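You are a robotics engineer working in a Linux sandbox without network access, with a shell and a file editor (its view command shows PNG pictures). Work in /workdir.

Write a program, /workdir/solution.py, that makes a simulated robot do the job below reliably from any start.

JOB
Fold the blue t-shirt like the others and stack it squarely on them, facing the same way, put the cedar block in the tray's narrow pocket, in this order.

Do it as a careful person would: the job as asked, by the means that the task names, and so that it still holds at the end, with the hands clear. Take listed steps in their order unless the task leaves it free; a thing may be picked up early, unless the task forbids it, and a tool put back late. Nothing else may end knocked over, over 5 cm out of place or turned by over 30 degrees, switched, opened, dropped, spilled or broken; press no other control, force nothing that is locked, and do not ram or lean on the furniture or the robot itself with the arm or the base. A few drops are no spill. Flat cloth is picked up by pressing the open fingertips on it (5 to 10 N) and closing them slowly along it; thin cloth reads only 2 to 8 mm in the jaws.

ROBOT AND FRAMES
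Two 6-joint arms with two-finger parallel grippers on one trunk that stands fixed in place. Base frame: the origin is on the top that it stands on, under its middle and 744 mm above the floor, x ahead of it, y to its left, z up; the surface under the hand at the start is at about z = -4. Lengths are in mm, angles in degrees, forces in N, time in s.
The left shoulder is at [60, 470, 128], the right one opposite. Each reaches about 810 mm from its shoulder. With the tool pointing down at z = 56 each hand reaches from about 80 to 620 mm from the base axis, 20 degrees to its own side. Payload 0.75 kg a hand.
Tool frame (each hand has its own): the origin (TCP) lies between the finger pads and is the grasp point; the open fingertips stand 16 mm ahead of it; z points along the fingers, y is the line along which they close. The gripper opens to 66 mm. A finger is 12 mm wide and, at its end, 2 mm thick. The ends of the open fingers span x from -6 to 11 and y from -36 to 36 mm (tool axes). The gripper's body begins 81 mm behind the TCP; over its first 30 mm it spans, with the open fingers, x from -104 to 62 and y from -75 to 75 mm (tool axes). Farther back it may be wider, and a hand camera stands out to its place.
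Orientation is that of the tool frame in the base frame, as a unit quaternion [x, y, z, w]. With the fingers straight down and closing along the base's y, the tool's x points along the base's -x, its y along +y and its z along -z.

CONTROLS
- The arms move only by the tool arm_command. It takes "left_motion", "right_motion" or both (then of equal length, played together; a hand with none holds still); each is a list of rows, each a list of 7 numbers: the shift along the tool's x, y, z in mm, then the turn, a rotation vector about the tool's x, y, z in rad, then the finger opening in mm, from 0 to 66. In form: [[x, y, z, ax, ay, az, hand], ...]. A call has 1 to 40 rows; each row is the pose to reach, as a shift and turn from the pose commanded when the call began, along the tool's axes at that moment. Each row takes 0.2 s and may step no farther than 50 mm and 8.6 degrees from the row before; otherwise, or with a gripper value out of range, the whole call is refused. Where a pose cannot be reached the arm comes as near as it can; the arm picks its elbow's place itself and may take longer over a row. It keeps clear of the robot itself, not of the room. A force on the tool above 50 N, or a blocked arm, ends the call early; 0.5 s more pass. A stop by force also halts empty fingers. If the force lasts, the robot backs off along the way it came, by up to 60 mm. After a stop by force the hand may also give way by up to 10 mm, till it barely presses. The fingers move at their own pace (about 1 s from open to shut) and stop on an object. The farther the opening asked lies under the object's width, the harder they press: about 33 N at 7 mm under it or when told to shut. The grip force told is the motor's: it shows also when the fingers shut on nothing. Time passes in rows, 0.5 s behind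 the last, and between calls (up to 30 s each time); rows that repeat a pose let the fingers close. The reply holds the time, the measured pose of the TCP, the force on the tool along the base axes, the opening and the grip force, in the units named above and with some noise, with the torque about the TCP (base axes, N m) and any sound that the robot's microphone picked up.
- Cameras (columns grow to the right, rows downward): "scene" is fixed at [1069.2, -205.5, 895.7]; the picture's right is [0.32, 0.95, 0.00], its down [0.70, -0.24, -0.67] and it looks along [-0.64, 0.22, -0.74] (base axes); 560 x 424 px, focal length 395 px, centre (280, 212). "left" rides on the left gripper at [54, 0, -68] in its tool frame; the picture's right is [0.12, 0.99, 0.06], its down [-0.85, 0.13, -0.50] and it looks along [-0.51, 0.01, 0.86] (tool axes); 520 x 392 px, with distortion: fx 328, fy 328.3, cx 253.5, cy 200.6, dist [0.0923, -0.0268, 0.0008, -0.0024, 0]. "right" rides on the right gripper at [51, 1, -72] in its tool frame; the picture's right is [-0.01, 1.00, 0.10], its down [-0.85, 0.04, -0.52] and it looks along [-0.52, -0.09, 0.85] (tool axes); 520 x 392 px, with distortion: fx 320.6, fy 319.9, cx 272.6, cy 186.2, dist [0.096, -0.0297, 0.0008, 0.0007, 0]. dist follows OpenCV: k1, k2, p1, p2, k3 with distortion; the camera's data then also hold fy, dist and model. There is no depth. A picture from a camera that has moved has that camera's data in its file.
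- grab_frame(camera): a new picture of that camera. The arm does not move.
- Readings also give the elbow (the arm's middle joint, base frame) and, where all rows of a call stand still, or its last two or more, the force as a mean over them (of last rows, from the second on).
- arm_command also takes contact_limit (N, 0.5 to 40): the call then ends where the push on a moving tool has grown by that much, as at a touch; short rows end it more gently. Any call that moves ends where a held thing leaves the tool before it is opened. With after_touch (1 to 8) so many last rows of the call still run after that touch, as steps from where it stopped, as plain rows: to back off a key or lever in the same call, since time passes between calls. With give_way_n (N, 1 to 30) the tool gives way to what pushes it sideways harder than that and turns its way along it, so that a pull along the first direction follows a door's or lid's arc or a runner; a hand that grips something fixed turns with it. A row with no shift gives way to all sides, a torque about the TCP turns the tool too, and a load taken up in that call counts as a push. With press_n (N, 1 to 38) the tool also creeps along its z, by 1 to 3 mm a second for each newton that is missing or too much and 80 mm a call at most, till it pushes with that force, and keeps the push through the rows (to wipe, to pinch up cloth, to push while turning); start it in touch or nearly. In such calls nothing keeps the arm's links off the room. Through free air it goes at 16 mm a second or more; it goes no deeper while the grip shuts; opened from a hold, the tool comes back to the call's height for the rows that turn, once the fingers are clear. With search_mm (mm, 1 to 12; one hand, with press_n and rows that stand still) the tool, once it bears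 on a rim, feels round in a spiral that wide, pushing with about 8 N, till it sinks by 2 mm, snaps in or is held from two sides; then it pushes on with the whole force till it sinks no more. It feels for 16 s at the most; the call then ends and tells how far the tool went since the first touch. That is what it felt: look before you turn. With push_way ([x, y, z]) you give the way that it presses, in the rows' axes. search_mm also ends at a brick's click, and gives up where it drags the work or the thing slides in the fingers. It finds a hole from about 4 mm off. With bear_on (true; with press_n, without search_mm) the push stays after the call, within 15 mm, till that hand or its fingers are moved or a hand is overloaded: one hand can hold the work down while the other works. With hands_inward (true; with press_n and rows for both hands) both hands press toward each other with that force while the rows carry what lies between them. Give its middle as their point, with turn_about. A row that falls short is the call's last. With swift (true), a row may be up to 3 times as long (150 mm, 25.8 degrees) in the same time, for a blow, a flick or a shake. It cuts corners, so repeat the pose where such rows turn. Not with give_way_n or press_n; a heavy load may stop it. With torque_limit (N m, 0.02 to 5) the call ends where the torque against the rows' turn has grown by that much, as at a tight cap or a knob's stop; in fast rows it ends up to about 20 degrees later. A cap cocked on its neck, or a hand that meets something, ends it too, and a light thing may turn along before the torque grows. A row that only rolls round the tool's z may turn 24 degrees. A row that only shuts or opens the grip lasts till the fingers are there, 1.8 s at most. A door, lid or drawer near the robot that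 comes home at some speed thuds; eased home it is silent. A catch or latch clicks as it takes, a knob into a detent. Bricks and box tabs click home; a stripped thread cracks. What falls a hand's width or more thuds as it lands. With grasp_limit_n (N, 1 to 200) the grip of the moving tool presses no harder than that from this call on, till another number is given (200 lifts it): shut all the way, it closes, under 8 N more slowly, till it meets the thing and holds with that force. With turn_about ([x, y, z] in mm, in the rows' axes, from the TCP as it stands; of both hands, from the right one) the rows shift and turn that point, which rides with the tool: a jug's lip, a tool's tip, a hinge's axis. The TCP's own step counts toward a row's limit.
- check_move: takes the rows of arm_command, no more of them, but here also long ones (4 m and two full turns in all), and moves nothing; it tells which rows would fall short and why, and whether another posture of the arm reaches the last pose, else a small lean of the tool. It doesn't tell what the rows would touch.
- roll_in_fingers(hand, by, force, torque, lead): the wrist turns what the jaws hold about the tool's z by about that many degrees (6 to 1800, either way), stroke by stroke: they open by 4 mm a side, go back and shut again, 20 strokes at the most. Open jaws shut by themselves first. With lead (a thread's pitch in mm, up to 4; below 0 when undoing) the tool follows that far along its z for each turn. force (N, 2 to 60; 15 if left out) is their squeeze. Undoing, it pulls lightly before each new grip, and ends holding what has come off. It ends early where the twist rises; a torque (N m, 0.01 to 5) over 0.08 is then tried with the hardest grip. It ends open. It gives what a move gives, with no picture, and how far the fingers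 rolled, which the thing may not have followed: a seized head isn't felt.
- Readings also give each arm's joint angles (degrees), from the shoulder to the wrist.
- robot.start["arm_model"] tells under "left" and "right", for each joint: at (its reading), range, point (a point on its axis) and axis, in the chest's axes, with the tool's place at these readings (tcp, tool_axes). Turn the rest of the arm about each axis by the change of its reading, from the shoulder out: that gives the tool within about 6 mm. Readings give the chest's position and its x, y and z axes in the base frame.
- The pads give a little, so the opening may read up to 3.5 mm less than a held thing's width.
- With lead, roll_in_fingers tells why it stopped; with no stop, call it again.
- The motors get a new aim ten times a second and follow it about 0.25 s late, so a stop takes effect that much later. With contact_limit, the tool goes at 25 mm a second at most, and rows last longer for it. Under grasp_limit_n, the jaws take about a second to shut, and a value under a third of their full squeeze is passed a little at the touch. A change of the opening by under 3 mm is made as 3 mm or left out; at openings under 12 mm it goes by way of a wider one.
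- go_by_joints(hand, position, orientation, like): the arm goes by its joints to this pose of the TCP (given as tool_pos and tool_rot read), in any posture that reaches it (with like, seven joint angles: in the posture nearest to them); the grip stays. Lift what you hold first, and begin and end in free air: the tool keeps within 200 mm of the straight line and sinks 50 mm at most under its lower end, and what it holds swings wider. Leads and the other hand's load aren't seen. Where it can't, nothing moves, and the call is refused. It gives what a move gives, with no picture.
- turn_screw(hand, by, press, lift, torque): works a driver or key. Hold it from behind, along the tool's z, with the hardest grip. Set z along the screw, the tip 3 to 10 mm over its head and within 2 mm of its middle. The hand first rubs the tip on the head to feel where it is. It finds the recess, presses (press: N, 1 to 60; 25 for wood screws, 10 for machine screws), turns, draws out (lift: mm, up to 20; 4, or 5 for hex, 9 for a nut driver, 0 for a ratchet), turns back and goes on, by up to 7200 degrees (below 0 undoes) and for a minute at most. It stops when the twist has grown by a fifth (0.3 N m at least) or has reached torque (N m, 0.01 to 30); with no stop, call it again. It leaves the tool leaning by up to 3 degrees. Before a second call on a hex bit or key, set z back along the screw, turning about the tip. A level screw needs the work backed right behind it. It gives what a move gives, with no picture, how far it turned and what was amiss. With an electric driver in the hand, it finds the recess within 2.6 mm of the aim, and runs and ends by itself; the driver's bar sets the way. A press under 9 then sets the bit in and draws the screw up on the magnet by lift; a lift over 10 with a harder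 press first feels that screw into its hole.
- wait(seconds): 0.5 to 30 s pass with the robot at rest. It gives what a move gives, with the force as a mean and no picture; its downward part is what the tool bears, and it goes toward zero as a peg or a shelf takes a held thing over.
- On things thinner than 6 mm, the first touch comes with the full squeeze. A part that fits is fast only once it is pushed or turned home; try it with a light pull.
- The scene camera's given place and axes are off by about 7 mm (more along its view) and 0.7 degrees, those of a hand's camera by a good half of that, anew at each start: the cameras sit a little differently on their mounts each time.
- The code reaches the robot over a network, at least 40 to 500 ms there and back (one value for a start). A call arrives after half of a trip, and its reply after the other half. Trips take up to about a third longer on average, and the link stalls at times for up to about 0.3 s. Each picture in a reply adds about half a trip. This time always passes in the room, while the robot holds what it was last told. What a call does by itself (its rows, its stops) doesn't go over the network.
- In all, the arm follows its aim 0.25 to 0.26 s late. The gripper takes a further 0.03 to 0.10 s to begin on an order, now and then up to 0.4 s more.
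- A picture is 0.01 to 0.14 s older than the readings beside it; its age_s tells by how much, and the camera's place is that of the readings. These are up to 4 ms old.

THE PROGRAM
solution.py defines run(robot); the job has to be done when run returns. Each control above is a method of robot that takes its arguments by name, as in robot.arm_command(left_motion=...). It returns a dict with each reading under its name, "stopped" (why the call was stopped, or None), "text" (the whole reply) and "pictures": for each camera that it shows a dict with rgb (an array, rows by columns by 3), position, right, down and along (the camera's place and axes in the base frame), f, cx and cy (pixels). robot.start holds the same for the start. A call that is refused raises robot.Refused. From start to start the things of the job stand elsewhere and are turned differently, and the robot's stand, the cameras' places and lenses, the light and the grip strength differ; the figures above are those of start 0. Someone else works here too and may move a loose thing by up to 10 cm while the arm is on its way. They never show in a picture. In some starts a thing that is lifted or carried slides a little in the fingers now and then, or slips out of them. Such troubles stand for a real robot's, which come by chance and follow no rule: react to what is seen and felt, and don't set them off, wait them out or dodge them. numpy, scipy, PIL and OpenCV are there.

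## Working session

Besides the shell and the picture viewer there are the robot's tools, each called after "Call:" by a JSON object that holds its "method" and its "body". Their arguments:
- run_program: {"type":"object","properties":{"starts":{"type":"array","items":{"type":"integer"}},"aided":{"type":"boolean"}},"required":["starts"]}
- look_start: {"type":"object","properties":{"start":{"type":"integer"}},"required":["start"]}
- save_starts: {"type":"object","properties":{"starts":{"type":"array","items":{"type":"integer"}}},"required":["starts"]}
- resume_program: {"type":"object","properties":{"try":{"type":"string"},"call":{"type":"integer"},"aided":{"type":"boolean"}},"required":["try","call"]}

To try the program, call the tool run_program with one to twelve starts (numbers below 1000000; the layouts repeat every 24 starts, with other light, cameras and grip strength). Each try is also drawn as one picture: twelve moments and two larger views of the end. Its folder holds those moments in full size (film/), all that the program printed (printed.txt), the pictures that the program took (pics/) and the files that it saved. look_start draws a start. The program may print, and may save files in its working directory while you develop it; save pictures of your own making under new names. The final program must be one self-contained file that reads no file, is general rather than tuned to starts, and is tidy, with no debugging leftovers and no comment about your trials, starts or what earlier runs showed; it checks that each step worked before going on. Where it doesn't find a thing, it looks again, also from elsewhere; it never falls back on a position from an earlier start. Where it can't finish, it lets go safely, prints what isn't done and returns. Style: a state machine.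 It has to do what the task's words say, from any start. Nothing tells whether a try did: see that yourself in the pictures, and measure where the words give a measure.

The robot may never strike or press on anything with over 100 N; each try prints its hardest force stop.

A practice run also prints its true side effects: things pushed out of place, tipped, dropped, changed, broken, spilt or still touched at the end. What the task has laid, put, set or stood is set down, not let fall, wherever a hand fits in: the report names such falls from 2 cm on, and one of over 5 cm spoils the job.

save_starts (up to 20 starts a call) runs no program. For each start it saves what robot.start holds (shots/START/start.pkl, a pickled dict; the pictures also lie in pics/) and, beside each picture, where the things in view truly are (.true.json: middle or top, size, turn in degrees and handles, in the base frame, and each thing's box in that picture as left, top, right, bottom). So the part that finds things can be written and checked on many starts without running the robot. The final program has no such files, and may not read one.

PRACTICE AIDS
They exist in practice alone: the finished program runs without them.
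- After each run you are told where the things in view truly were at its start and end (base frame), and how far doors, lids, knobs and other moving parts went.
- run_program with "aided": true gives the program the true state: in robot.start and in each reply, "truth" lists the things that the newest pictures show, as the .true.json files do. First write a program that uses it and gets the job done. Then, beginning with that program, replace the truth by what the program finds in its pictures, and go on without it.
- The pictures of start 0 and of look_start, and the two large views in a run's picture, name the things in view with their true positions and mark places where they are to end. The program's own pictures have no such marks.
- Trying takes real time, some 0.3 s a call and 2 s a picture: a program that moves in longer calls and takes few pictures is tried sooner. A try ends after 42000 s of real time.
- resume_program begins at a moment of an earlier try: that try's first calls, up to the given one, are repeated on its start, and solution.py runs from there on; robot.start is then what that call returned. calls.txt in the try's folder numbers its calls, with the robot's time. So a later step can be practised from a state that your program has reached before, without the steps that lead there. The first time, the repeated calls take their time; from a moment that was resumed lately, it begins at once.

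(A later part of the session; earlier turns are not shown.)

View /workdir/tmp/v.png

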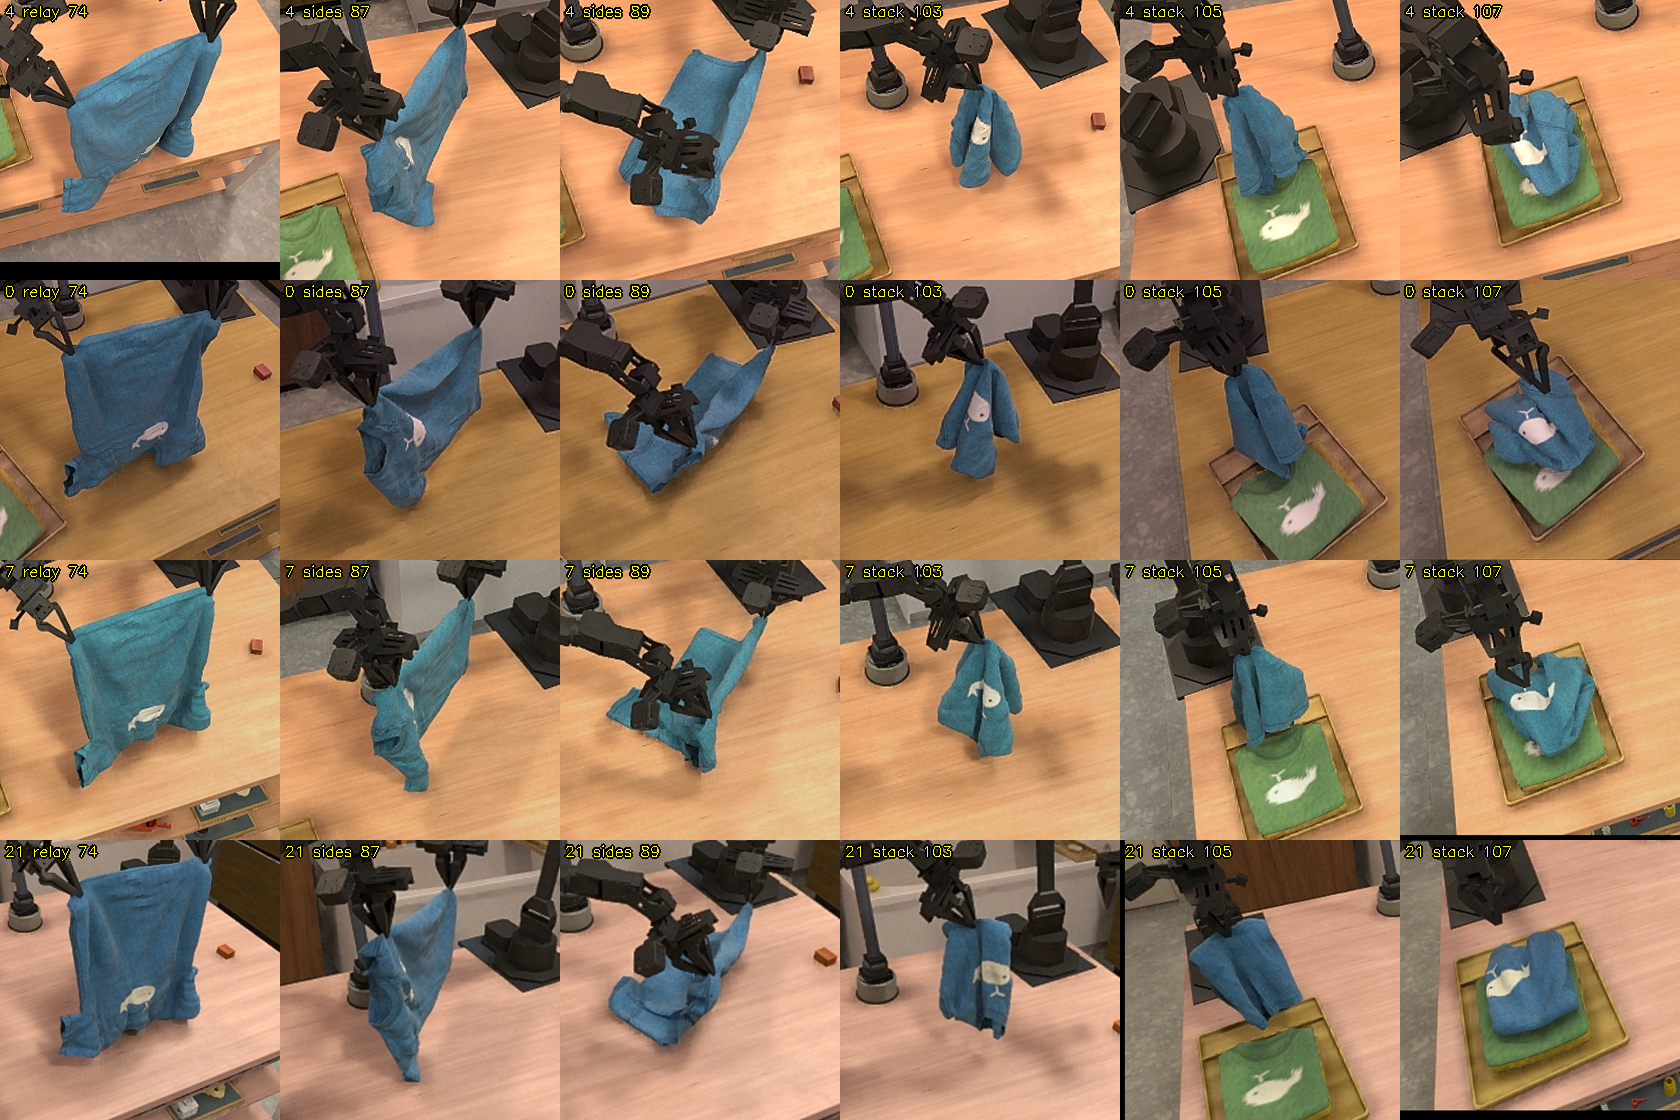

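```bash
cd /workdir && ls && ls src dev runs 2>/dev/null | head -100 && cat src/a_geom.py src/b_motion.py
```

```text
dev
pics
runs
shots
solution.py
src
start0
tmp
dev:
ba.py
ba2.py
build.py
core.py
crops.py
e1.py
e2.py
e3.py
e4.py
e5.py
e6.py
e7.py
e8.py
fake.py
harness.py
kin.py
lib0.py
sheet.py
show.sh
steps.py
tops.py
vis.py
x1.py
x2.py

runs:
002_start1
004_start4
005_start12
006_start4
007_start4
008_start4
009_start4
010_start4
011_start0
011_start17
011_start7
012_start0
012_start17
012_start2
012_start4
012_start7
012_start9
013_start0
013_start1
013_start13
013_start14
013_start18
013_start20
013_start21
013_start3
013_start4
013_start7

src:
a_geom.py
b_motion.py
c_sight.py
d_shapes.py
from dataclasses import dataclass, field, replace

import cv2
import numpy as np
from scipy import ndimage
from scipy.optimize import least_squares, minimize
from scipy.spatial.transform import Rotation

SIDES = ("left", "right")
SIGN = {"left": 1.0, "right": -1.0}


class Trouble(Exception):
    """A step did not go as it should."""


# ---------------------------------------------------------------- geometry

UPPER_ARM, FOREARM, HAND, FINGERTIP = 305.94, 300.0, 199.7, 16.0
ELBOW_BEND = np.radians(11.31)
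WRIST_REACH = 580.0
WRIST_FOLD = 116.0


def unit(v):
    v = np.asarray(v, float)
    return v / np.maximum(np.linalg.norm(v, axis=-1, keepdims=True), 1e-9)


def length(v):
    return float(np.linalg.norm(v))


def heading(v):
    return float(np.degrees(np.arctan2(v[1], v[0])))


def toward(angle):
    return np.array([np.cos(np.radians(angle)), np.sin(np.radians(angle))])


def left_of(v):
    return np.array([-v[1], v[0]])


def wrap(angle, middle=0.0, period=360.0):
    return (angle - middle + period / 2) % period + middle - period / 2


def at(xy, z):
    return np.array([xy[0], xy[1], z], float)


def turn(degrees):
    return Rotation.from_rotvec(np.radians(degrees)).as_matrix()


def shoulder(side):
    return np.array([60.0, 470.0 * SIGN[side], 128.0])


def tool_axes(yaw, lean=(0.0, 0.0)):
    """Fingers down and turned by yaw, then pointed aside by lean (degrees along x and y)."""
    return turn([lean[1], -lean[0], 0.0]) @ turn([0.0, 0.0, yaw]) @ np.diag([-1.0, 1.0, -1.0])


def joints_of(side, tcp, axes):
    wrist = tcp - HAND * axes[:, 2] - shoulder(side)
    swing = np.arctan2(wrist[1], wrist[0])
    cosine = np.clip((wrist @ wrist - UPPER_ARM**2 - FOREARM**2) / (2 * UPPER_ARM * FOREARM), -1, 1)
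    elbow = np.arccos(cosine)
    pitch = (np.arctan2(np.hypot(*wrist[:2]), wrist[2])
             - np.arctan2(FOREARM * np.sin(elbow), UPPER_ARM + FOREARM * cosine))
    m = Rotation.from_euler("ZY", [swing, pitch + elbow]).as_matrix().T @ axes
    return np.degrees([swing, pitch - ELBOW_BEND, elbow + ELBOW_BEND, np.arctan2(m[1, 2], m[0, 2]),
                       np.arccos(np.clip(m[2, 2], -1, 1)), np.arctan2(m[2, 1], -m[2, 0])])


def pose_of(side, joints):
    """The TCP and the tool's axes for one set of joint angles, or for a stack of them."""
    q = np.moveaxis(np.radians(joints), -1, 0)
    upper = Rotation.from_euler("ZY", np.stack([q[0], q[1] + ELBOW_BEND], -1)).as_matrix()
    fore = Rotation.from_euler("ZY", np.stack([q[0], q[1] + q[2]], -1)).as_matrix()
    axes = fore @ Rotation.from_euler("ZYZ", np.stack(q[3:], -1)).as_matrix()
    return shoulder(side) + UPPER_ARM * upper[..., 2] + FOREARM * fore[..., 2] + HAND * axes[..., 2], axes


def reaches(side, tip, axes):
    tcp = tip - FINGERTIP * axes[:, 2]
    return (length(tcp - HAND * axes[:, 2] - shoulder(side)) <= WRIST_REACH
            and joints_of(side, tcp, axes)[4] <= WRIST_FOLD)


# ---------------------------------------------------------------- the arms

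JOINT_FRICTION = np.array([0.25, 0.52, 0.6, 0.35, 0.2, 0.4])


@dataclass(frozen=True)
class Pose:
    """Where the fingertips truly are to be, how the tool is turned, and the opening."""
    tip: np.ndarray
    yaw: float
    grip: float
    lean: np.ndarray = field(default_factory=lambda: np.zeros(2))

    def but(self, **changes):
        return replace(self, **changes)

    def shifted(self, xy=(0.0, 0.0), z=0.0):
        return self.but(tip=self.tip + at(xy, z))

    def blend(self, other, part):
        return Pose(*(a + (b - a) * part for a, b in zip(vars(self).values(), vars(other).values())))


class Arm:
    """One arm: what it was told, what it reads, and how its readings err."""

    def __init__(self, side, reply):
        self.side = side
        self.error = np.zeros(15)
        self.slip = np.zeros(6)
        self.hidden = self.wood = None
        self.read(reply)
        self.restart(self.opening)

    def read(self, reply):
        self.tcp = np.array(reply[self.side + "_tool_pos"], float)
        self.axes = Rotation.from_quat(reply[self.side + "_tool_rot"]).as_matrix()
        self.joints = joints_of(self.side, self.tcp, self.axes)
        self.opening = reply[self.side + "_grip_width"]
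        self.squeeze = reply[self.side + "_grasp_force"]

    def misreading(self, joints, error=None):
        """True less read joint angles: fixed offsets and the links' flex."""
        error = self.error if error is None else error
        q = np.moveaxis(np.radians(joints), -1, 0)
        zero = np.zeros_like(q[0])
        reach = 0.6 * (np.sin(q[1] + ELBOW_BEND) + np.sin(q[1] + q[2]))
        return error[:6] + np.stack([zero, error[6] * reach, zero, error[7] * np.sin(q[3]),
                                     error[8] * np.sin(q[1] + q[2] + q[4]), zero], -1)

    def lag(self, joints):
        """Read less commanded joint angles: sag and friction."""
        upper, fore = np.sin(np.radians(joints[1]) + ELBOW_BEND), np.sin(np.radians(joints[1] + joints[2]))
        return np.array([0.0, 0.65 * (upper + fore), 0.72 * fore, 0.0, 0.0, 0.0]) - JOINT_FRICTION * self.slip

    @property
    def tip(self):
        tcp, axes = pose_of(self.side, self.joints + self.misreading(self.joints))
        return tcp + FINGERTIP * axes[:, 2]

    def restart(self, grip):
        """Takes the pose that is read as the one that was meant."""
        axes = pose_of(self.side, self.joints + self.misreading(self.joints))[1]
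        lean = unit(axes[:2, 2]) * np.degrees(np.arccos(np.clip(-axes[2, 2], -1, 1)))
        yaw = heading(-(turn([-lean[1], lean[0], 0.0]) @ axes)[:2, 0])
        self.pose = Pose(self.tip, wrap(yaw, self.joints[0]), grip, lean)
        self.aim = self.joints
        self.command = pose_of(self.side, self.joints - self.lag(self.joints))

    def reachable(self, pose):
        """The pose, leaned away from the shoulder as far as it takes to reach it."""
        outward = unit((pose.tip - shoulder(self.side))[:2])
        for extra in range(85):
            if reaches(self.side, pose.tip, tool_axes(pose.yaw, pose.lean + extra * outward)):
                return pose.but(lean=pose.lean + extra * outward)
        raise Trouble(f"the {self.side} hand cannot reach {np.round(pose.tip)}")

    def command_for(self, pose):
        """The command that brings the fingertips to pose, coming from the one before."""
        axes = tool_axes(pose.yaw, pose.lean)
        joints = joints_of(self.side, pose.tip - FINGERTIP * axes[:, 2], axes)
        joints = joints - self.misreading(joints)
        self.slip = np.clip(self.slip + np.clip(wrap(joints - self.aim) / 0.6, -1, 1), -1, 1)
        self.aim = joints
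        return pose_of(self.side, joints - self.lag(joints))

    def level(self, tip, yaw, grip):
        """The pose at tip with both fingertips equally high that is the least leaned and turned from yaw."""
        choices = [(swing, lean) for swing in range(-60, 61, 5) for lean in range(-50, 51, 2)]
        for swing, lean in sorted(choices, key=lambda c: np.hypot(1.5 * c[0], c[1])):
            pose = Pose(tip, yaw + swing, grip, lean * toward(yaw + swing))
            if reaches(self.side, tip + [0, 0, 30], tool_axes(pose.yaw, pose.lean)):
                return pose
        raise Trouble(f"the {self.side} hand cannot reach {np.round(tip)}")


class Rig:
    """Both arms and the cameras."""

    def __init__(self, robot):
        self.robot = robot
        self.arms = {side: Arm(side, robot.start) for side in SIDES}
        self.left, self.right = self.arms.values()
        self.table = -4.0

    def spot(self, xy, height=0.0):
        return at(xy, self.table + height)

    def look(self, camera):
        return View(self.robot.grab_frame(camera=camera)["pictures"][camera], self.arms.get(camera))

    def swing(self, side, pose):
        """Takes a hand through free air to pose by its joints, with the elbow up."""
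        arm = self.arms[side]
        pose = arm.reachable(pose.but(grip=arm.pose.grip))
        place, axes = arm.command_for(pose)
        like = np.insert(arm.aim * [-SIGN[side], 1, 1, -SIGN[side], 1, -SIGN[side]], 2, 0.0)
        reply = self.robot.go_by_joints(hand=side, position=place.tolist(), like=like.tolist(),
                                        orientation=Rotation.from_matrix(axes).as_quat().tolist())
        arm.read(reply)
        if reply["stopped"]:
            arm.restart(pose.grip)
            raise Trouble(f"a move ended early: {reply['stopped']}")
        arm.pose, arm.command = pose, (place, axes)

    def move(self, ways, pace=42.0, trim=True, **options):
        """Moves the hands together through their lists of poses, pace mm a row at most."""
        rows = {side: [] for side in ways}
        for goals in zip(*ways.values()):
            legs = {side: (self.arms[side].pose, self.arms[side].reachable(goal)) for side, goal in zip(ways, goals)}
            count = int(np.ceil(max(max(length(b.tip - a.tip) / pace, 1.0,
                                        np.hypot(b.yaw - a.yaw, length(b.lean - a.lean)) / 7.5)
                                    for a, b in legs.values())))
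            for k in range(1, count + 1):
                self._extend(rows, {side: self.arms[side].reachable(a.blend(b, k / count))
                                    for side, (a, b) in legs.items()})
        count = len(next(iter(rows.values())))
        for first in range(0, count, 40):
            reply = self._send({side: r[first:first + 40] for side, r in rows.items()}, options)
            if reply["stopped"]:
                return reply
        for arm in (self.arms[side] for side in ways):
            place, axes = arm.command
            if "press_n" in options:
                creep = axes[:, 2] * ((arm.tcp - place) @ axes[:, 2] + 1.0)
                arm.command = place + creep, axes
                arm.pose = arm.pose.but(tip=arm.pose.tip + creep)
            elif trim:
                arm.command = place + 0.7 * np.clip(arm.tip - arm.pose.tip, -12, 12), axes
        return reply

    def _extend(self, rows, poses):
        """Adds the rows that lead to poses, each within the robot's step limits."""
        steps = {}
        for side, pose in poses.items():
            arm = self.arms[side]
            place, axes = rows[side][-1][:2] if rows[side] else arm.command
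            new_place, new_axes = arm.command_for(pose)
            twist = np.degrees(Rotation.from_matrix(axes.T @ new_axes).as_rotvec())
            steps[side] = place, axes, new_place - place, twist
            arm.pose = pose
        count = 1 + int(max(max(length(shift) / 49.5, length(twist) / 8.5) for _, _, shift, twist in steps.values()))
        for side, (place, axes, shift, twist) in steps.items():
            rows[side] += [(place + shift * k / count, axes @ turn(twist * k / count), poses[side].grip)
                           for k in range(1, count + 1)]

    def _send(self, rows, options):
        motions = {}
        for side, way in rows.items():
            place, axes = self.arms[side].command
            motions[side + "_motion"] = [
                [*map(float, axes.T @ (p - place)), *map(float, Rotation.from_matrix(axes.T @ a).as_rotvec()),
                 float(np.clip(grip, 0, 66))] for p, a, grip in way]
        reply = self.robot.arm_command(**motions, **options)
        short = "out of reach" in reply["text"]
        for arm in self.arms.values():
            arm.read(reply)
        for side, way in rows.items():
            arm = self.arms[side]
            if reply["stopped"] or short:
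                arm.restart(0.0 if arm.squeeze > 5 else arm.opening)
            else:
                arm.command = way[-1][:2]
        if short or (reply["stopped"] and "contact_limit" not in options):
            raise Trouble(f"a move ended early: {reply['stopped'] or 'out of reach'}")
        return reply
```

```bash
cd /workdir && cat src/c_sight.py src/d_shapes.py
```

```text
# ---------------------------------------------------------------- the cameras

class Grid:
    """A raster over the table: rows run along x, columns along y."""

    def __init__(self, low, high, cell):
        self.low, self.cell = np.array(low, float), cell
        self.xy = np.stack(np.meshgrid(*(np.arange(a, b, cell) for a, b in zip(low, high)), indexing="ij"), -1)

    def index(self, xy):
        return (np.asarray(xy) - self.low) / self.cell

    def place(self, index):
        return self.low + np.asarray(index) * self.cell

    def sample(self, image, xy):
        return ndimage.map_coordinates(np.asarray(image, np.float32), np.moveaxis(self.index(xy), -1, 0),
                                       order=1, mode="nearest")


class View:
    """A picture and the place that it was taken from."""

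    def __init__(self, picture, arm=None):
        self.rgb = np.asarray(picture["rgb"], np.float32)
        self.lens = np.array([[picture["f"], 0, picture["cx"] - 0.5],
                              [0, picture.get("fy", picture["f"]), picture["cy"] - 0.5], [0, 0, 1]])
        self.distortion = np.array(picture.get("dist", np.zeros(5)), float)
        u, _, v = np.linalg.svd(np.stack([picture["right"], picture["down"], picture["along"]], 1))
        self.position, self.axes = np.array(picture["position"], float), u @ v
        self.arm = arm
        if arm:
            self.joints = arm.joints
            self.mount = arm.axes.T @ (self.position - arm.tcp), arm.axes.T @ self.axes
            self.position, self.axes = camera_pose(arm, self.joints, self.mount, arm.error)

    def rays(self, pixels):
        """Directions of pixels (column, row) in the camera's own axes."""
        flat = cv2.undistortPoints(np.asarray(pixels, float).reshape(-1, 1, 2), self.lens, self.distortion)
        return unit(np.c_[flat.reshape(-1, 2), np.ones(len(flat))])

    def on_plane(self, pixels, z):
        rays = self.rays(pixels) @ self.axes.T
        return self.position[:2] + rays[:, :2] * (z - self.position[2]) / np.minimum(rays[:, 2:], -0.05)

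    def pixels(self, points):
        local = (points - self.position) @ self.axes
        depth = np.maximum(local[..., 2], 1e-3)
        x, y = local[..., 0] / depth, local[..., 1] / depth
        k1, k2, p1, p2, k3 = self.distortion
        r2 = np.minimum(x * x + y * y, 1.6)
        gain = 1 + r2 * (k1 + r2 * (k2 + r2 * k3))
        bent = np.stack([x * gain + 2 * p1 * x * y + p2 * (r2 + 2 * x * x),
                         y * gain + 2 * p2 * x * y + p1 * (r2 + 2 * y * y)], -1)
        return np.where((r2 < 1.6)[..., None], bent * self.lens.diagonal()[:2] + self.lens[:2, 2], -1e4)

    def from_above(self, grid, z, *images):
        """The images, which match the picture, as they would lie on the plane at height z."""
        where = self.pixels(np.dstack([grid.xy, np.full(grid.xy.shape[:2], z)])).astype(np.float32)
        return [cv2.remap(np.asarray(image, np.float32), where, None, cv2.INTER_LINEAR) for image in images]


def camera_mount(mount, error):
    return mount[0] + error[12:15], turn(error[9:12]) @ mount[1]


def camera_pose(arm, joints, mount, error):
    tcp, axes = pose_of(arm.side, joints + arm.misreading(joints, error))
    place, own_axes = camera_mount(mount, error)
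    return tcp + np.einsum("...ij,...j->...i", axes, place), axes @ own_axes


def blur(image, sigma):
    return cv2.GaussianBlur(np.asarray(image, np.float32), (0, 0), sigma)


def disc(radius):
    return cv2.getStructuringElement(cv2.MORPH_ELLIPSE, (2 * int(radius) + 1,) * 2)


def grown(mask, radius):
    return cv2.dilate(mask.astype(np.uint8), disc(radius)) > 0


def shrunk(mask, radius):
    return cv2.erode(mask.astype(np.uint8), disc(radius)) > 0


def tint(rgb, sigma=0.8):
    """Red and blue over green as logarithms, which shade leaves nearly alone, and the brightness."""
    soft = blur(rgb, sigma)
    logs = np.log(soft + 6.0)
    return logs[..., [0, 2]] - logs[..., 1:2], soft.max(2)


# ---------------------------------------------------------------- calibration

ERROR_SPREAD = np.array([1.0, 0.8, 0.8, 2.5, 2.5, 2.5, 0.4, 0.4, 0.4, 0.35, 0.35, 0.35, 4.0, 4.0, 4.0])
FINGER_CORNERS = np.array([[7.0, -33.3, 16.5], [7.0, 33.3, 16.5]])


def finger_corners(views):
    """Rays to the open fingers' inner corners, which keep their place in a hand's pictures."""
    view = views[0]
    bright = blur(np.percentile([v.rgb.max(2) for v in views], 80, axis=0), 1.0)
    view.arm.hidden = grown(bright < 0.5 * np.percentile(bright, 80), 5)
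    place, axes = camera_mount(view.mount, view.arm.error)
    corners = []
    for corner in FINGER_CORNERS:
        local = (np.array([corner, corner + [0.0, -np.sign(corner[1]), 3.0]]) - place) @ axes
        guess, beyond = view.pixels(view.position + local @ view.axes.T)
        origin = np.maximum(guess.astype(int) - 45, 0)
        window = bright[origin[1]:origin[1] + 90, origin[0]:origin[0] + 90]
        dark = np.argwhere(window < np.percentile(window, [1, 80]).mean())[:, ::-1] + origin
        corners.append(dark[np.argsort(dark @ (beyond - guess))[-3:]].mean(0))
    return view.rays(corners)


def grain_map(view, grid, z):
    """The bare table's grain as seen from above, and where it was seen."""
    colour, bright = tint(view.rgb, 1.5)
    bare = shrunk((np.linalg.norm(colour - view.arm.wood, axis=2) < 0.16) & (bright > 0.55 * np.percentile(bright, 80)), 5)
    grey, seen = view.from_above(grid, z, blur(np.log(view.rgb.mean(2) + 6.0), 0.7), bare)
    seen = (seen > 0.99) & (np.linalg.norm(grid.xy - view.position[:2], axis=2) < 1.2 * (view.position[2] - z))
    grain = blur((grey - blur(grey * seen, 3.5) / (blur(seen, 3.5) + 1e-3)) * seen, 0.6) * seen
    return (grain / np.sqrt(blur(grain**2, 14) / (blur(seen, 14) + 1e-3) + 1e-6)).astype(np.float32), seen


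def grain_matches(maps, grid, search):
    """Patches that two maps share: both maps' numbers, both places, and how sharp the match is."""
    half, reach = 24, int(search / grid.cell)
    cover = [cv2.blur(seen.astype(np.float32), (2 * half + 1,) * 2, borderType=cv2.BORDER_CONSTANT) for _, seen in maps]
    padded = [np.pad(grain, half + reach) for grain, _ in maps]
    matches = []
    for i in range(len(maps)):
        for j in range(i):
            shared = np.argwhere((np.minimum(cover[i], cover[j]) > 0.75)[::30, ::30]) * 30
            for r, c in shared[::1 + len(shared) // 10]:
                patch = padded[i][r + reach:r + reach + 2 * half + 1, c + reach:c + reach + 2 * half + 1]
                area = padded[j][r:r + 2 * (half + reach) + 1, c:c + 2 * (half + reach) + 1]
                fit = cv2.matchTemplate(area, patch, cv2.TM_CCORR_NORMED)
                a, b = np.unravel_index(fit.argmax(), fit.shape)
                if fit[a, b] < 0.35 or not (0 < a < 2 * reach and 0 < b < 2 * reach):
                    continue
                p = fit[a - 1:a + 2, b - 1:b + 2]
                cross = (p[0, 2] + p[2, 0] - p[0, 0] - p[2, 2]) / 4
                curve = np.array([[2 * p[1, 1] - p[0, 1] - p[2, 1], cross], [cross, 2 * p[1, 1] - p[1, 0] - p[1, 2]]])
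                if np.linalg.det(curve) > 1e-6:
                    fine = np.clip(np.linalg.solve(curve, [p[2, 1] - p[0, 1], p[1, 2] - p[1, 0]]) / 2, -1, 1)
                    matches.append((i, j, grid.place([r, c]), grid.place(fine + [r + a - reach, c + b - reach]),
                                    np.linalg.cholesky(curve / np.trace(curve)).T))
    return matches


def calibrate(rig, views):
    """Finds the arms' misreadings and the table's height that make all views of the grain agree."""
    grid = Grid((40, -420), (640, 420), 2.0)
    groups = [[view for view in views if view.arm is arm] for arm in rig.arms.values()]
    views = groups[0] + groups[1]
    joints = [np.array([view.joints for view in group]) for group in groups]
    mounts = [[np.array(part) for part in zip(*(view.mount for view in group))] for group in groups]
    corners = [finger_corners(group) for group in groups]
    for group in groups:
        group[0].arm.wood = np.median([tint(view.rgb)[0][20:130, 160:360] for view in group], axis=(0, 1, 2))

    def unpack(x):
        errors = x[:-1].reshape(2, -1) * ERROR_SPREAD
        poses = [camera_pose(*args) for args in zip(rig.arms.values(), joints, mounts, errors)]
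        return errors, *(np.concatenate(part) for part in zip(*poses)), -4.0 + 6.0 * x[-1]

    def gaps(x):
        _, places, axes, z = unpack(x)
        ends = []
        for index, rays in sights:
            rays = np.einsum("nij,nj->ni", axes[index], rays)
            ends.append(places[index, :2] + rays[:, :2] * (z - places[index, 2:]) / rays[:, 2:])
        return np.einsum("nij,nj->ni", sharpness, ends[0] - ends[1])

    def misfit(x, scale):
        gap = gaps(x)
        parts = [x, 0.5 * (gap / np.sqrt(1 + (gap**2).sum(1, keepdims=True) / scale**2)).ravel()]
        for group, rays, error in zip(groups, corners, unpack(x)[0]):
            place, axes = camera_mount(group[0].mount, error)
            parts.append(250.0 * (unit((FINGER_CORNERS - place) @ axes) - rays).ravel())
        return np.concatenate(parts)

    x = np.r_[np.concatenate([arm.error / ERROR_SPREAD for arm in rig.arms.values()]), (rig.table + 4.0) / 6.0]
    for search, scales in ((70, (25.0, 6.0)), (20, (5.0, 2.0)), (8, (1.2,))):
        matches = grain_matches([grain_map(view, grid, rig.table) for view in views], grid, search)
        if len(matches) < 30:
            raise Trouble("the cameras saw too little of the table")
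        first, second, here, there, sharpness = map(np.array, zip(*matches))
        _, places, axes, z = unpack(x)
        sights = [(index, np.einsum("nji,nj->ni", axes[index], np.c_[xy, np.full(len(xy), z)] - places[index]))
                  for index, xy in ((first, here), (second, there))]
        for scale in scales:
            x = least_squares(misfit, x, args=(scale,), max_nfev=20).x
        (rig.left.error, rig.right.error), places, axes, rig.table = unpack(x)
        for view, position, own_axes in zip(views, places, axes):
            view.position, view.axes = position, own_axes
    return float(np.median(np.linalg.norm(gaps(x), axis=1)))


# ---------------------------------------------------------------- outlines on the table

class Outline:
    """The footprint of a thing on a grid, with its rim as evenly spaced points, anticlockwise."""

    def __init__(self, grid, mask):
        self.grid, self.mask = grid, mask
        self.points = grid.xy[mask]
        self.middle = self.points.mean(0)
        self.area = len(self.points) * grid.cell**2
        rim = max(cv2.findContours(mask.astype(np.uint8), cv2.RETR_EXTERNAL, cv2.CHAIN_APPROX_NONE)[0], key=len)
        rim = ndimage.gaussian_filter1d(grid.place(rim[:, 0, ::-1]), 1.5, axis=0, mode="wrap")
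        run = np.r_[0, np.cumsum(np.linalg.norm(np.diff(rim, axis=0), axis=1))]
        self.rim = np.stack([np.interp(np.arange(run[-1]), run, c) for c in rim.T], 1)
        self.depths = (ndimage.distance_transform_edt(mask) - ndimage.distance_transform_edt(~mask)) * grid.cell

    def depth(self, xy):
        """How far inside the outline points lie."""
        return self.grid.sample(self.depths, np.atleast_2d(xy))

    def along(self, index):
        return self.rim[np.asarray(index).astype(int) % len(self.rim)]


def largest_part(mask):
    labels, count = ndimage.label(mask)
    if not count:
        return mask
    return ndimage.binary_fill_holes(labels == 1 + np.bincount(labels.ravel())[1:].argmax())


def cloth_votes(view, likeness):
    """+1 on the cloth whose colour scores highest, print included, -1 on the table, 0 on all else."""
    colour, bright = tint(view.rgb)
    clear = ~view.arm.hidden & (bright > 0.1 * np.percentile(bright, 85))
    score = ndimage.minimum_filter(np.where(clear, likeness(colour[..., 0], colour[..., 1]), -9.0), 5)
    best = np.percentile(score, 99.3)
    if best < 0:
        return np.zeros_like(bright)
    own = np.median(colour[score > best - 0.1], axis=0)
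    share = (colour - view.arm.wood) @ (own - view.arm.wood) / length(own - view.arm.wood)**2
    cloth = grown(shrunk(clear & (np.linalg.norm(colour - own, axis=2) < 0.2), 1), 1)
    labels, count = ndimage.label(grown(shrunk((share > 0.22) & ~cloth & ~view.arm.hidden, 2), 2))
    for label in np.unique(labels[grown(cloth, 2)])[1:]:
        part = labels == label
        if cloth[grown(part, 2) & ~part & ~view.arm.hidden].mean() > 0.4:
            cloth |= part
    cloth |= grown(cloth, 3) & (share > 0.5)
    return np.where(view.arm.hidden, 0.0, np.where(cloth, 1.0, -1.0 * (clear & (share < 0.22))))


def blue(red, blue):
    return blue - red - 0.22


def find_shirt(rig, views):
    grid = Grid((0, -330), (800, 760), 1.5)
    votes = np.array([view.from_above(grid, rig.table + 4.0, cloth_votes(view, blue))[0] for view in views])
    seen = votes.max(0) > 0.3
    mask = largest_part(grown(shrunk(shrunk(grown(seen & (votes.min(0) > -0.6), 2), 2), 1), 1))
    if mask.sum() * grid.cell**2 < 9000:
        raise Trouble("the blue shirt is not in sight")
    return Outline(grid, mask)
```

```bash
cd /workdir && cat dev/build.py dev/harness.py dev/steps.py dev/x2.py
```

```text
#!/usr/bin/env python3
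"""build.py experiment [run mark]"""
import sys,glob,pickle,base64,os
os.chdir('/workdir')
if not os.path.exists('tmp/starts.pkl'):
    pickle.dump({round(float(pickle.load(open(f,'rb'))['pictures']['scene']['position'][0]),1):int(f.split('/')[1]) for f in glob.glob('shots/*/start.pkl')},open('tmp/starts.pkl','wb'))
out=''.join(open(f).read() for f in sorted(glob.glob('src/[a-y]_*.py')))+open('dev/harness.py').read()
out+=f"STARTS = {pickle.load(open('tmp/starts.pkl','rb'))}\n"
if len(sys.argv)>2:
    run=glob.glob('runs/'+sys.argv[2])[0]; m=pickle.load(open(run+'/log.pkl','rb'))['marks'][sys.argv[3]]
    out+=f"RESUME = pickle.loads(base64.b64decode({base64.b64encode(pickle.dumps(m))!r}))\n"; print('resume',run,m['n'])
else: out+="RESUME = None\n"
for e in sys.argv[1].split(','): out+=open(f'dev/{e}.py').read()
open('solution.py','w').write(out); compile(out,'solution.py','exec')
import time, pickle, traceback, base64
np.set_printoptions(precision=1, suppress=True, linewidth=200)
_LOG = open('dev.txt', 'w')
def log(*a): print(*a, file=_LOG, flush=True)
class Tap:
    def __init__(s, robot):
        s.r = robot; s.start = robot.start; s.Refused = robot.Refused; s.n = RESUME['n'] if RESUME else 0
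        s.t0 = time.time(); s.rig = None; s.truth = robot.start.get('truth'); s.marks = {}; s.views = []; s.calls = []; s.label = ''
    def _state(s):
        return dict(n=s.n, table=s.rig.table, arms={h: dict(hidden=a.hidden, wood=a.wood, error=a.error, slip=a.slip, command=a.command, aim=a.aim, pose=dict(vars(a.pose))) for h, a in s.rig.arms.items()})
    def grab_frame(s, camera):
        rep = s.r.grab_frame(camera=camera); s.n += 1; s.truth = rep.get('truth') or s.truth
        a = s.rig.arms.get(camera)
        s.views.append(dict(n=s.n, label=s.label, camera=camera, picture=rep['pictures'][camera], truth=rep.get('truth'), table=s.rig.table, arm=a and dict(tcp=a.tcp, axes=a.axes, joints=a.joints, error=a.error, opening=a.opening)))
        return rep
    def arm_command(s, **kw):
        rep = s.r.arm_command(**kw); s.n += 1
        s.calls.append((s.n, s.label, kw, {k: v for k, v in rep.items() if k != 'pictures'}))
        log(f"[{s.n}] {s.label} rows={len(kw.get('left_motion') or kw.get('right_motion'))} t={rep['time']} real={time.time()-s.t0:.0f}", {k: v for k, v in kw.items() if 'motion' not in k} or '', rep['stopped'] or '', [l for l in rep['text'].split('\n') if l.split(':')[0] not in rep] or '')
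        for h, a in s.rig.arms.items():
            if h+'_motion' in kw:
                a.read(rep); log(f"    {h[0]} {a.tip} d={a.tip-a.pose.tip} yaw={a.pose.yaw:.0f} lean={np.round(a.pose.lean)} F={rep[h+'_wrist_force']} w={a.opening} g={a.squeeze}")
        return rep
    def __getattr__(s, name):
        def call(**kw):
            rep = getattr(s.r, name)(**kw); s.n += 1; log(f'[{s.n}] {name}', kw, rep.get('stopped')); return rep
        return call
    def attach(s, rig):
        s.rig = rig
        if RESUME:
            rig.table = RESUME['table']
            for h, d in RESUME['arms'].items():
                vars(rig.arms[h]).update(d); rig.arms[h].pose = Pose(**d['pose'])
    def mark(s, name, **extra):
        s.label = name; k = name
        while k in s.marks: k += '+'
        s.marks[k] = dict(s._state(), name=name, extra=extra, start=s.number()); log('==', k, s.n)
    def thing(s, key):
        for t in s.truth or []:
            if key in t['name']: return t
    def number(s):
        return RESUME['start'] if RESUME else STARTS.get(round(s.start['pictures']['scene']['position'][0], 1))
    def save(s):
        pickle.dump(dict(marks=s.marks, views=s.views, calls=s.calls), open('log.pkl', 'wb'))
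GAUGE_POSES = [((330, 200, 260), -90, (0, 0)), ((220, 80, 150), -120, (0, 0)), ((260, -60, 200), -70, (0, 0)),
               ((300, 30, 140), -55, (20, 10)), ((400, 20, 140), -30, (0, 0)), ((220, 200, 200), -20, (20, -25)),
               ((330, 60, 250), 20, (-15, 0)), ((420, 230, 200), 30, (-25, -25)), ((240, 100, 160), 60, (15, -10)),
               ((380, 120, 150), 95, (0, -25))]
def mirrored(rig, side, tip, yaw, lean=(0, 0), grip=66.0):
    s = SIGN[side]
    return Pose(rig.spot((tip[0], tip[1]*s), tip[2]), yaw*s, grip, np.array([lean[0], lean[1]*s], float))
def park(rig, *sides):
    rig.move({h: [mirrored(rig, h, (330, 440, 260), -20)] for h in sides}, pace=46)
def gauge(rig, T):
    rig.move({h: [a.pose.but(tip=at(a.pose.tip, max(a.pose.tip[2], 220)), grip=66.0), mirrored(rig, h, (330, 440, 260), -20)] for h, a in rig.arms.items()}, pace=46)
    rig.look('scene')
    views = []
    for h in SIDES:
        for p in GAUGE_POSES:
            rig.move({h: [mirrored(rig, h, *p)]}, pace=46, trim=False); views.append(rig.look(h))
        park(rig, h)
    log('cal', calibrate(rig, views), rig.table, rig.left.error, rig.right.error)
def pinch(rig, spots, opening=36.0, press=6.0, over=90.0, base=0.0):
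    low = {h: rig.arms[h].level(rig.spot(xy, base+11), yaw, opening) for h, (xy, yaw) in spots.items()}
    rig.move({h: [p.shifted(z=over-11), p.shifted(z=28)] for h, p in low.items()}, pace=46)
    rig.move({h: [p] for h, p in low.items()}, pace=15)
    rig.move({h: [p]*5+[p.but(grip=0.0)] for h, p in low.items()}, press_n=press)
def release(rig, sides, opening=30.0, up=90.0):
    rig.move({h: [rig.arms[h].pose.but(grip=opening), rig.arms[h].pose.but(grip=opening).shifted(z=up)] for h in sides})
def carry(rig, path, drop=False, pace=44.0):
    """path: (middle xy, height, half span, turn[, lean])"""
    ways = {h: [Pose(rig.spot(np.array(p[0])+SIGN[h]*p[2]*toward(p[3]+90), p[1]), p[3]-90*SIGN[h], 0.0, np.array(p[4] if len(p) > 4 else (0, 0), float)) for p in path] for h in SIDES}
    if drop:
        for w in ways.values(): w += [w[-1].but(grip=36.0), w[-1].but(grip=36.0).shifted(z=80)]
    rig.move(ways, pace=pace, trim=False)
def look2(rig, c, z=290):
    rig.move({h: [Pose(rig.spot((c[0], c[1]+SIGN[h]*230), z), -90*SIGN[h], 66.0)] for h in SIDES}, pace=46)
    return [rig.look(c) for c in ('left', 'right', 'scene')]
def shirt(T):
    t = T.thing('blue'); log('    truth', {k: v for k, v in t.items() if k not in ('name', 'box')})
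    return [np.array(p[:2]) for p in t['own_corners']]+[np.array(t['neck'][:2])]
def drag(rig, T):
    c = np.array([t for t in T.start['truth'] if 'blue' in t['name']][0]['centre'][:2])
    for yaw, off, z in ((70, 110, 240), (-10, 60, 260), (-70, 110, 240)):
        rig.move({'left': [Pose(rig.spot(c-toward(yaw)*off, z), yaw, 66.0)]}, pace=46); rig.look('left')
    hl, hr, sr, sl, n = shirt(T)
    u = unit(n-sr)
    pinch(rig, {'left': (sr+u*8, heading(-u))}, 50.0, over=140)
    p = rig.left.pose; end = Pose(rig.spot((340, -40), 36), -90.0, 0.0)
    rig.move({'left': [p.shifted(z=36), end, end.shifted(z=-28), end.shifted(z=-28).but(grip=40.0), end.shifted(z=100).but(grip=40.0)]})
    look2(rig, (370, 150))
def spread(rig, T):
    rig.look('scene'); hl, hr, a, b, n = shirt(T)
    ua, ub = unit(n-a), unit(n-b)
    pinch(rig, {'right': (a+ua*12+left_of(ua)*5, heading(ua)+15), 'left': (b+ub*15-left_of(ub)*12, heading(ub))}, 44.0)
    y, w = 130, 222
    carry(rig, [((380, y), 190, 205, 0), ((300, y), 335, w, 0), ((150, y), 335, w, 0)]); rig.look('scene'); shirt(T)
    first = [((140, y), 270, w, 0), ((280, y), 190, w, 0)]
    k = T.number() % 3
    if k == 0: rest = [((400, y), 105, w, 0), ((360, y), 45, w, 0), ((365, y), 20, w, 0), ((415, y), 10, w, 0)]
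    if k == 1: rest = [((410, y), 110, w, 0), ((335, y), 25, w, 0), ((345, y), 14, w, 0), ((425, y), 10, w, 0)]
    if k == 2: rest = [((400, y), 105, w, 0, (35, 0)), ((370, y), 50, w, 0, (40, 0)), ((385, y), 20, w, 0, (40, 0)), ((415, y), 12, w, 0, (10, 0))]
    carry(rig, first+rest[:1]); rig.look('scene'); shirt(T)
    carry(rig, rest[1:], drop=True)
    look2(rig, (320, y)); shirt(T)
def run(robot):
    T = Tap(robot); rig = Rig(T); T.attach(rig)
    try:
        for step in STEPS:
            T.mark(step.__name__); step(rig, T)
        T.mark('end')
    except Exception: log(traceback.format_exc()); print(traceback.format_exc()[-300:])
    finally: T.save()
def gauge(rig, T):
    for h in SIDES: rig.swing(h, mirrored(rig, h, (330, 440, 260), -20))
    rig.look('scene')
    views = []
    for h in SIDES:
        for p in GAUGE_POSES:
            rig.move({h: [mirrored(rig, h, *p)]}, pace=46, trim=False); views.append(rig.look(h))
        park(rig, h)
    log('cal', calibrate(rig, views), rig.table, rig.left.error, rig.right.error)
def spread(rig, T):
    rig.look('scene'); hl, hr, a, b, n = shirt(T)
    ua, ub = unit(n-a), unit(n-b)
    pinch(rig, {'right': (a+ua*12+left_of(ua)*5, heading(ua)+15), 'left': (b+ub*15-left_of(ub)*12, heading(ub))}, 44.0)
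    y, w = 130, 222
    carry(rig, [((380, y), 190, 205, 0), ((300, y), 335, w, 0), ((170, y), 335, w, -6), ((150, y), 270, w, -6), ((290, y), 180, w, -6), ((430, y), 70, w, -6), ((470, y), 14, w, -6)], drop=True)
    look2(rig, (320, y)); shirt(T)
def relay(rig, T):
    rig.look('scene'); hl, hr, a, b, n = shirt(T)
    v = unit(hl-hr); u = -left_of(v); A = heading(u)
    pinch(rig, {'left': (hl+u*10-v*16, A-90), 'right': (hr+u*10+v*16, A+90)})
    w = length(rig.left.tip-rig.right.tip)/2+2
    carry(rig, [((260, 90), 170, w, 0), ((380, 50), 400, w, 0), ((540, 30), 385, w, 0)]); rig.look('scene'); shirt(T)
    carry(rig, [((560, 30), 330, w, 0), ((400, 70), 170, w, 0), ((250, 100), 45, w, 0), ((150, 110), 12, w, 0)], drop=True)
    look2(rig, (320, 90)); shirt(T)
def sides(rig, T):
    o = find_shirt(rig, [rig.look(h) for h in SIDES]); rig.look('scene'); hl, hr, a, b, n = shirt(T)
    m = (hl+hr)/2; u = unit(n-m); v = left_of(u)
    def edge(p, d):
        q = p+np.arange(-60, 60)[:, None]*d
        return q[np.nonzero(o.depth(q) > 0)[0][-1]]
    hem, sh = edge(m-v*72, -u)+u*16, edge(n-v*86, u)-u*18
    A = heading(sh-hem)
    pinch(rig, {'left': (hem, A), 'right': (sh, A)})
    half = max(length(rig.left.tip-rig.right.tip), 318)/2+2; log('half', half, length(rig.left.tip-rig.right.tip))
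    def pts(c, A, sl, zl, sr, zr, lean=0, grip=0.0):
        u = toward(A); v = left_of(u)
        return [Pose(rig.spot(c-u*half+v*sl, zl), A, grip, v*lean), Pose(rig.spot(c+u*half+v*sr, zr), A, grip, v*lean)]
    def go(P): rig.move({'left': [p[0] for p in P], 'right': [p[1] for p in P]}, trim=False, pace=44)
    c = np.array([290., 110]); B = -50; d = 20
    go([pts((hem+sh)/2, A, 30, 120, 30, 120), pts(c, B+15, -60, 300, -60, 320), pts(c, B, -100, 285, -100, 320)]); rig.look('scene'); shirt(T)
    go([pts(c, B, 102+d, 105, 113+d, 140)]); rig.look('scene'); shirt(T)
    go([pts(c, B, 20, 85, 15, 105, 15), pts(c, B, -35, 42, -48, 50, 30), pts(c, B, -57, 12, -73, 12, 35), pts(c, B, -57, 18, -73, 18, 35, 24.0), pts(c, B, -100, 80, -116, 80, 35, 24.0)])
    look2(rig, (300, 100)); shirt(T)
def stack(rig, T):
    o = find_shirt(rig, [rig.look(h) for h in SIDES]); rig.look('scene'); hl, hr, a, b, n = shirt(T)
    u = np.linalg.eigh(np.cov(o.points.T))[1][:, 1]; u *= np.sign(u@(n-o.middle))
    top = ((o.points-o.middle)@u).max(); p = o.middle+u*(top-220)
    g = [t for t in T.start['truth']+T.truth if 'pocket' in t['name']][0]; w = toward(g['yaw']-90); c = np.array(g['top'][:2])+w*150
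    park(rig, 'left')
    pinch(rig, {'right': (p, wrap(heading(u)+90, 50))}, 44.0, 8.0)
    y0 = rig.right.pose.yaw; y1 = wrap(heading(-w)+90, y0-150)
    P = lambda s, z, lean=0, g=0.0: Pose(rig.spot(c+w*s, z), y1, g, -w*lean)
    rig.move({'right': [Pose(rig.spot(p, 290), y0, 0.0)]}, trim=False); rig.look('scene'); shirt(T)
    rig.move({'right': [P(-105, 285)]}, trim=False); rig.look('scene')
    rig.move({'right': [P(-105, 235), P(70, 75, 20), P(92, 55, 30), P(92, 60, 30, 30.0), P(130, 130, 30, 30.0), P(60, 300, 0, 66.0)]}, trim=False); rig.look('scene'); rig.look('right'); shirt(T)
STEPS = [gauge, drag, spread, relay, sides, stack]
```

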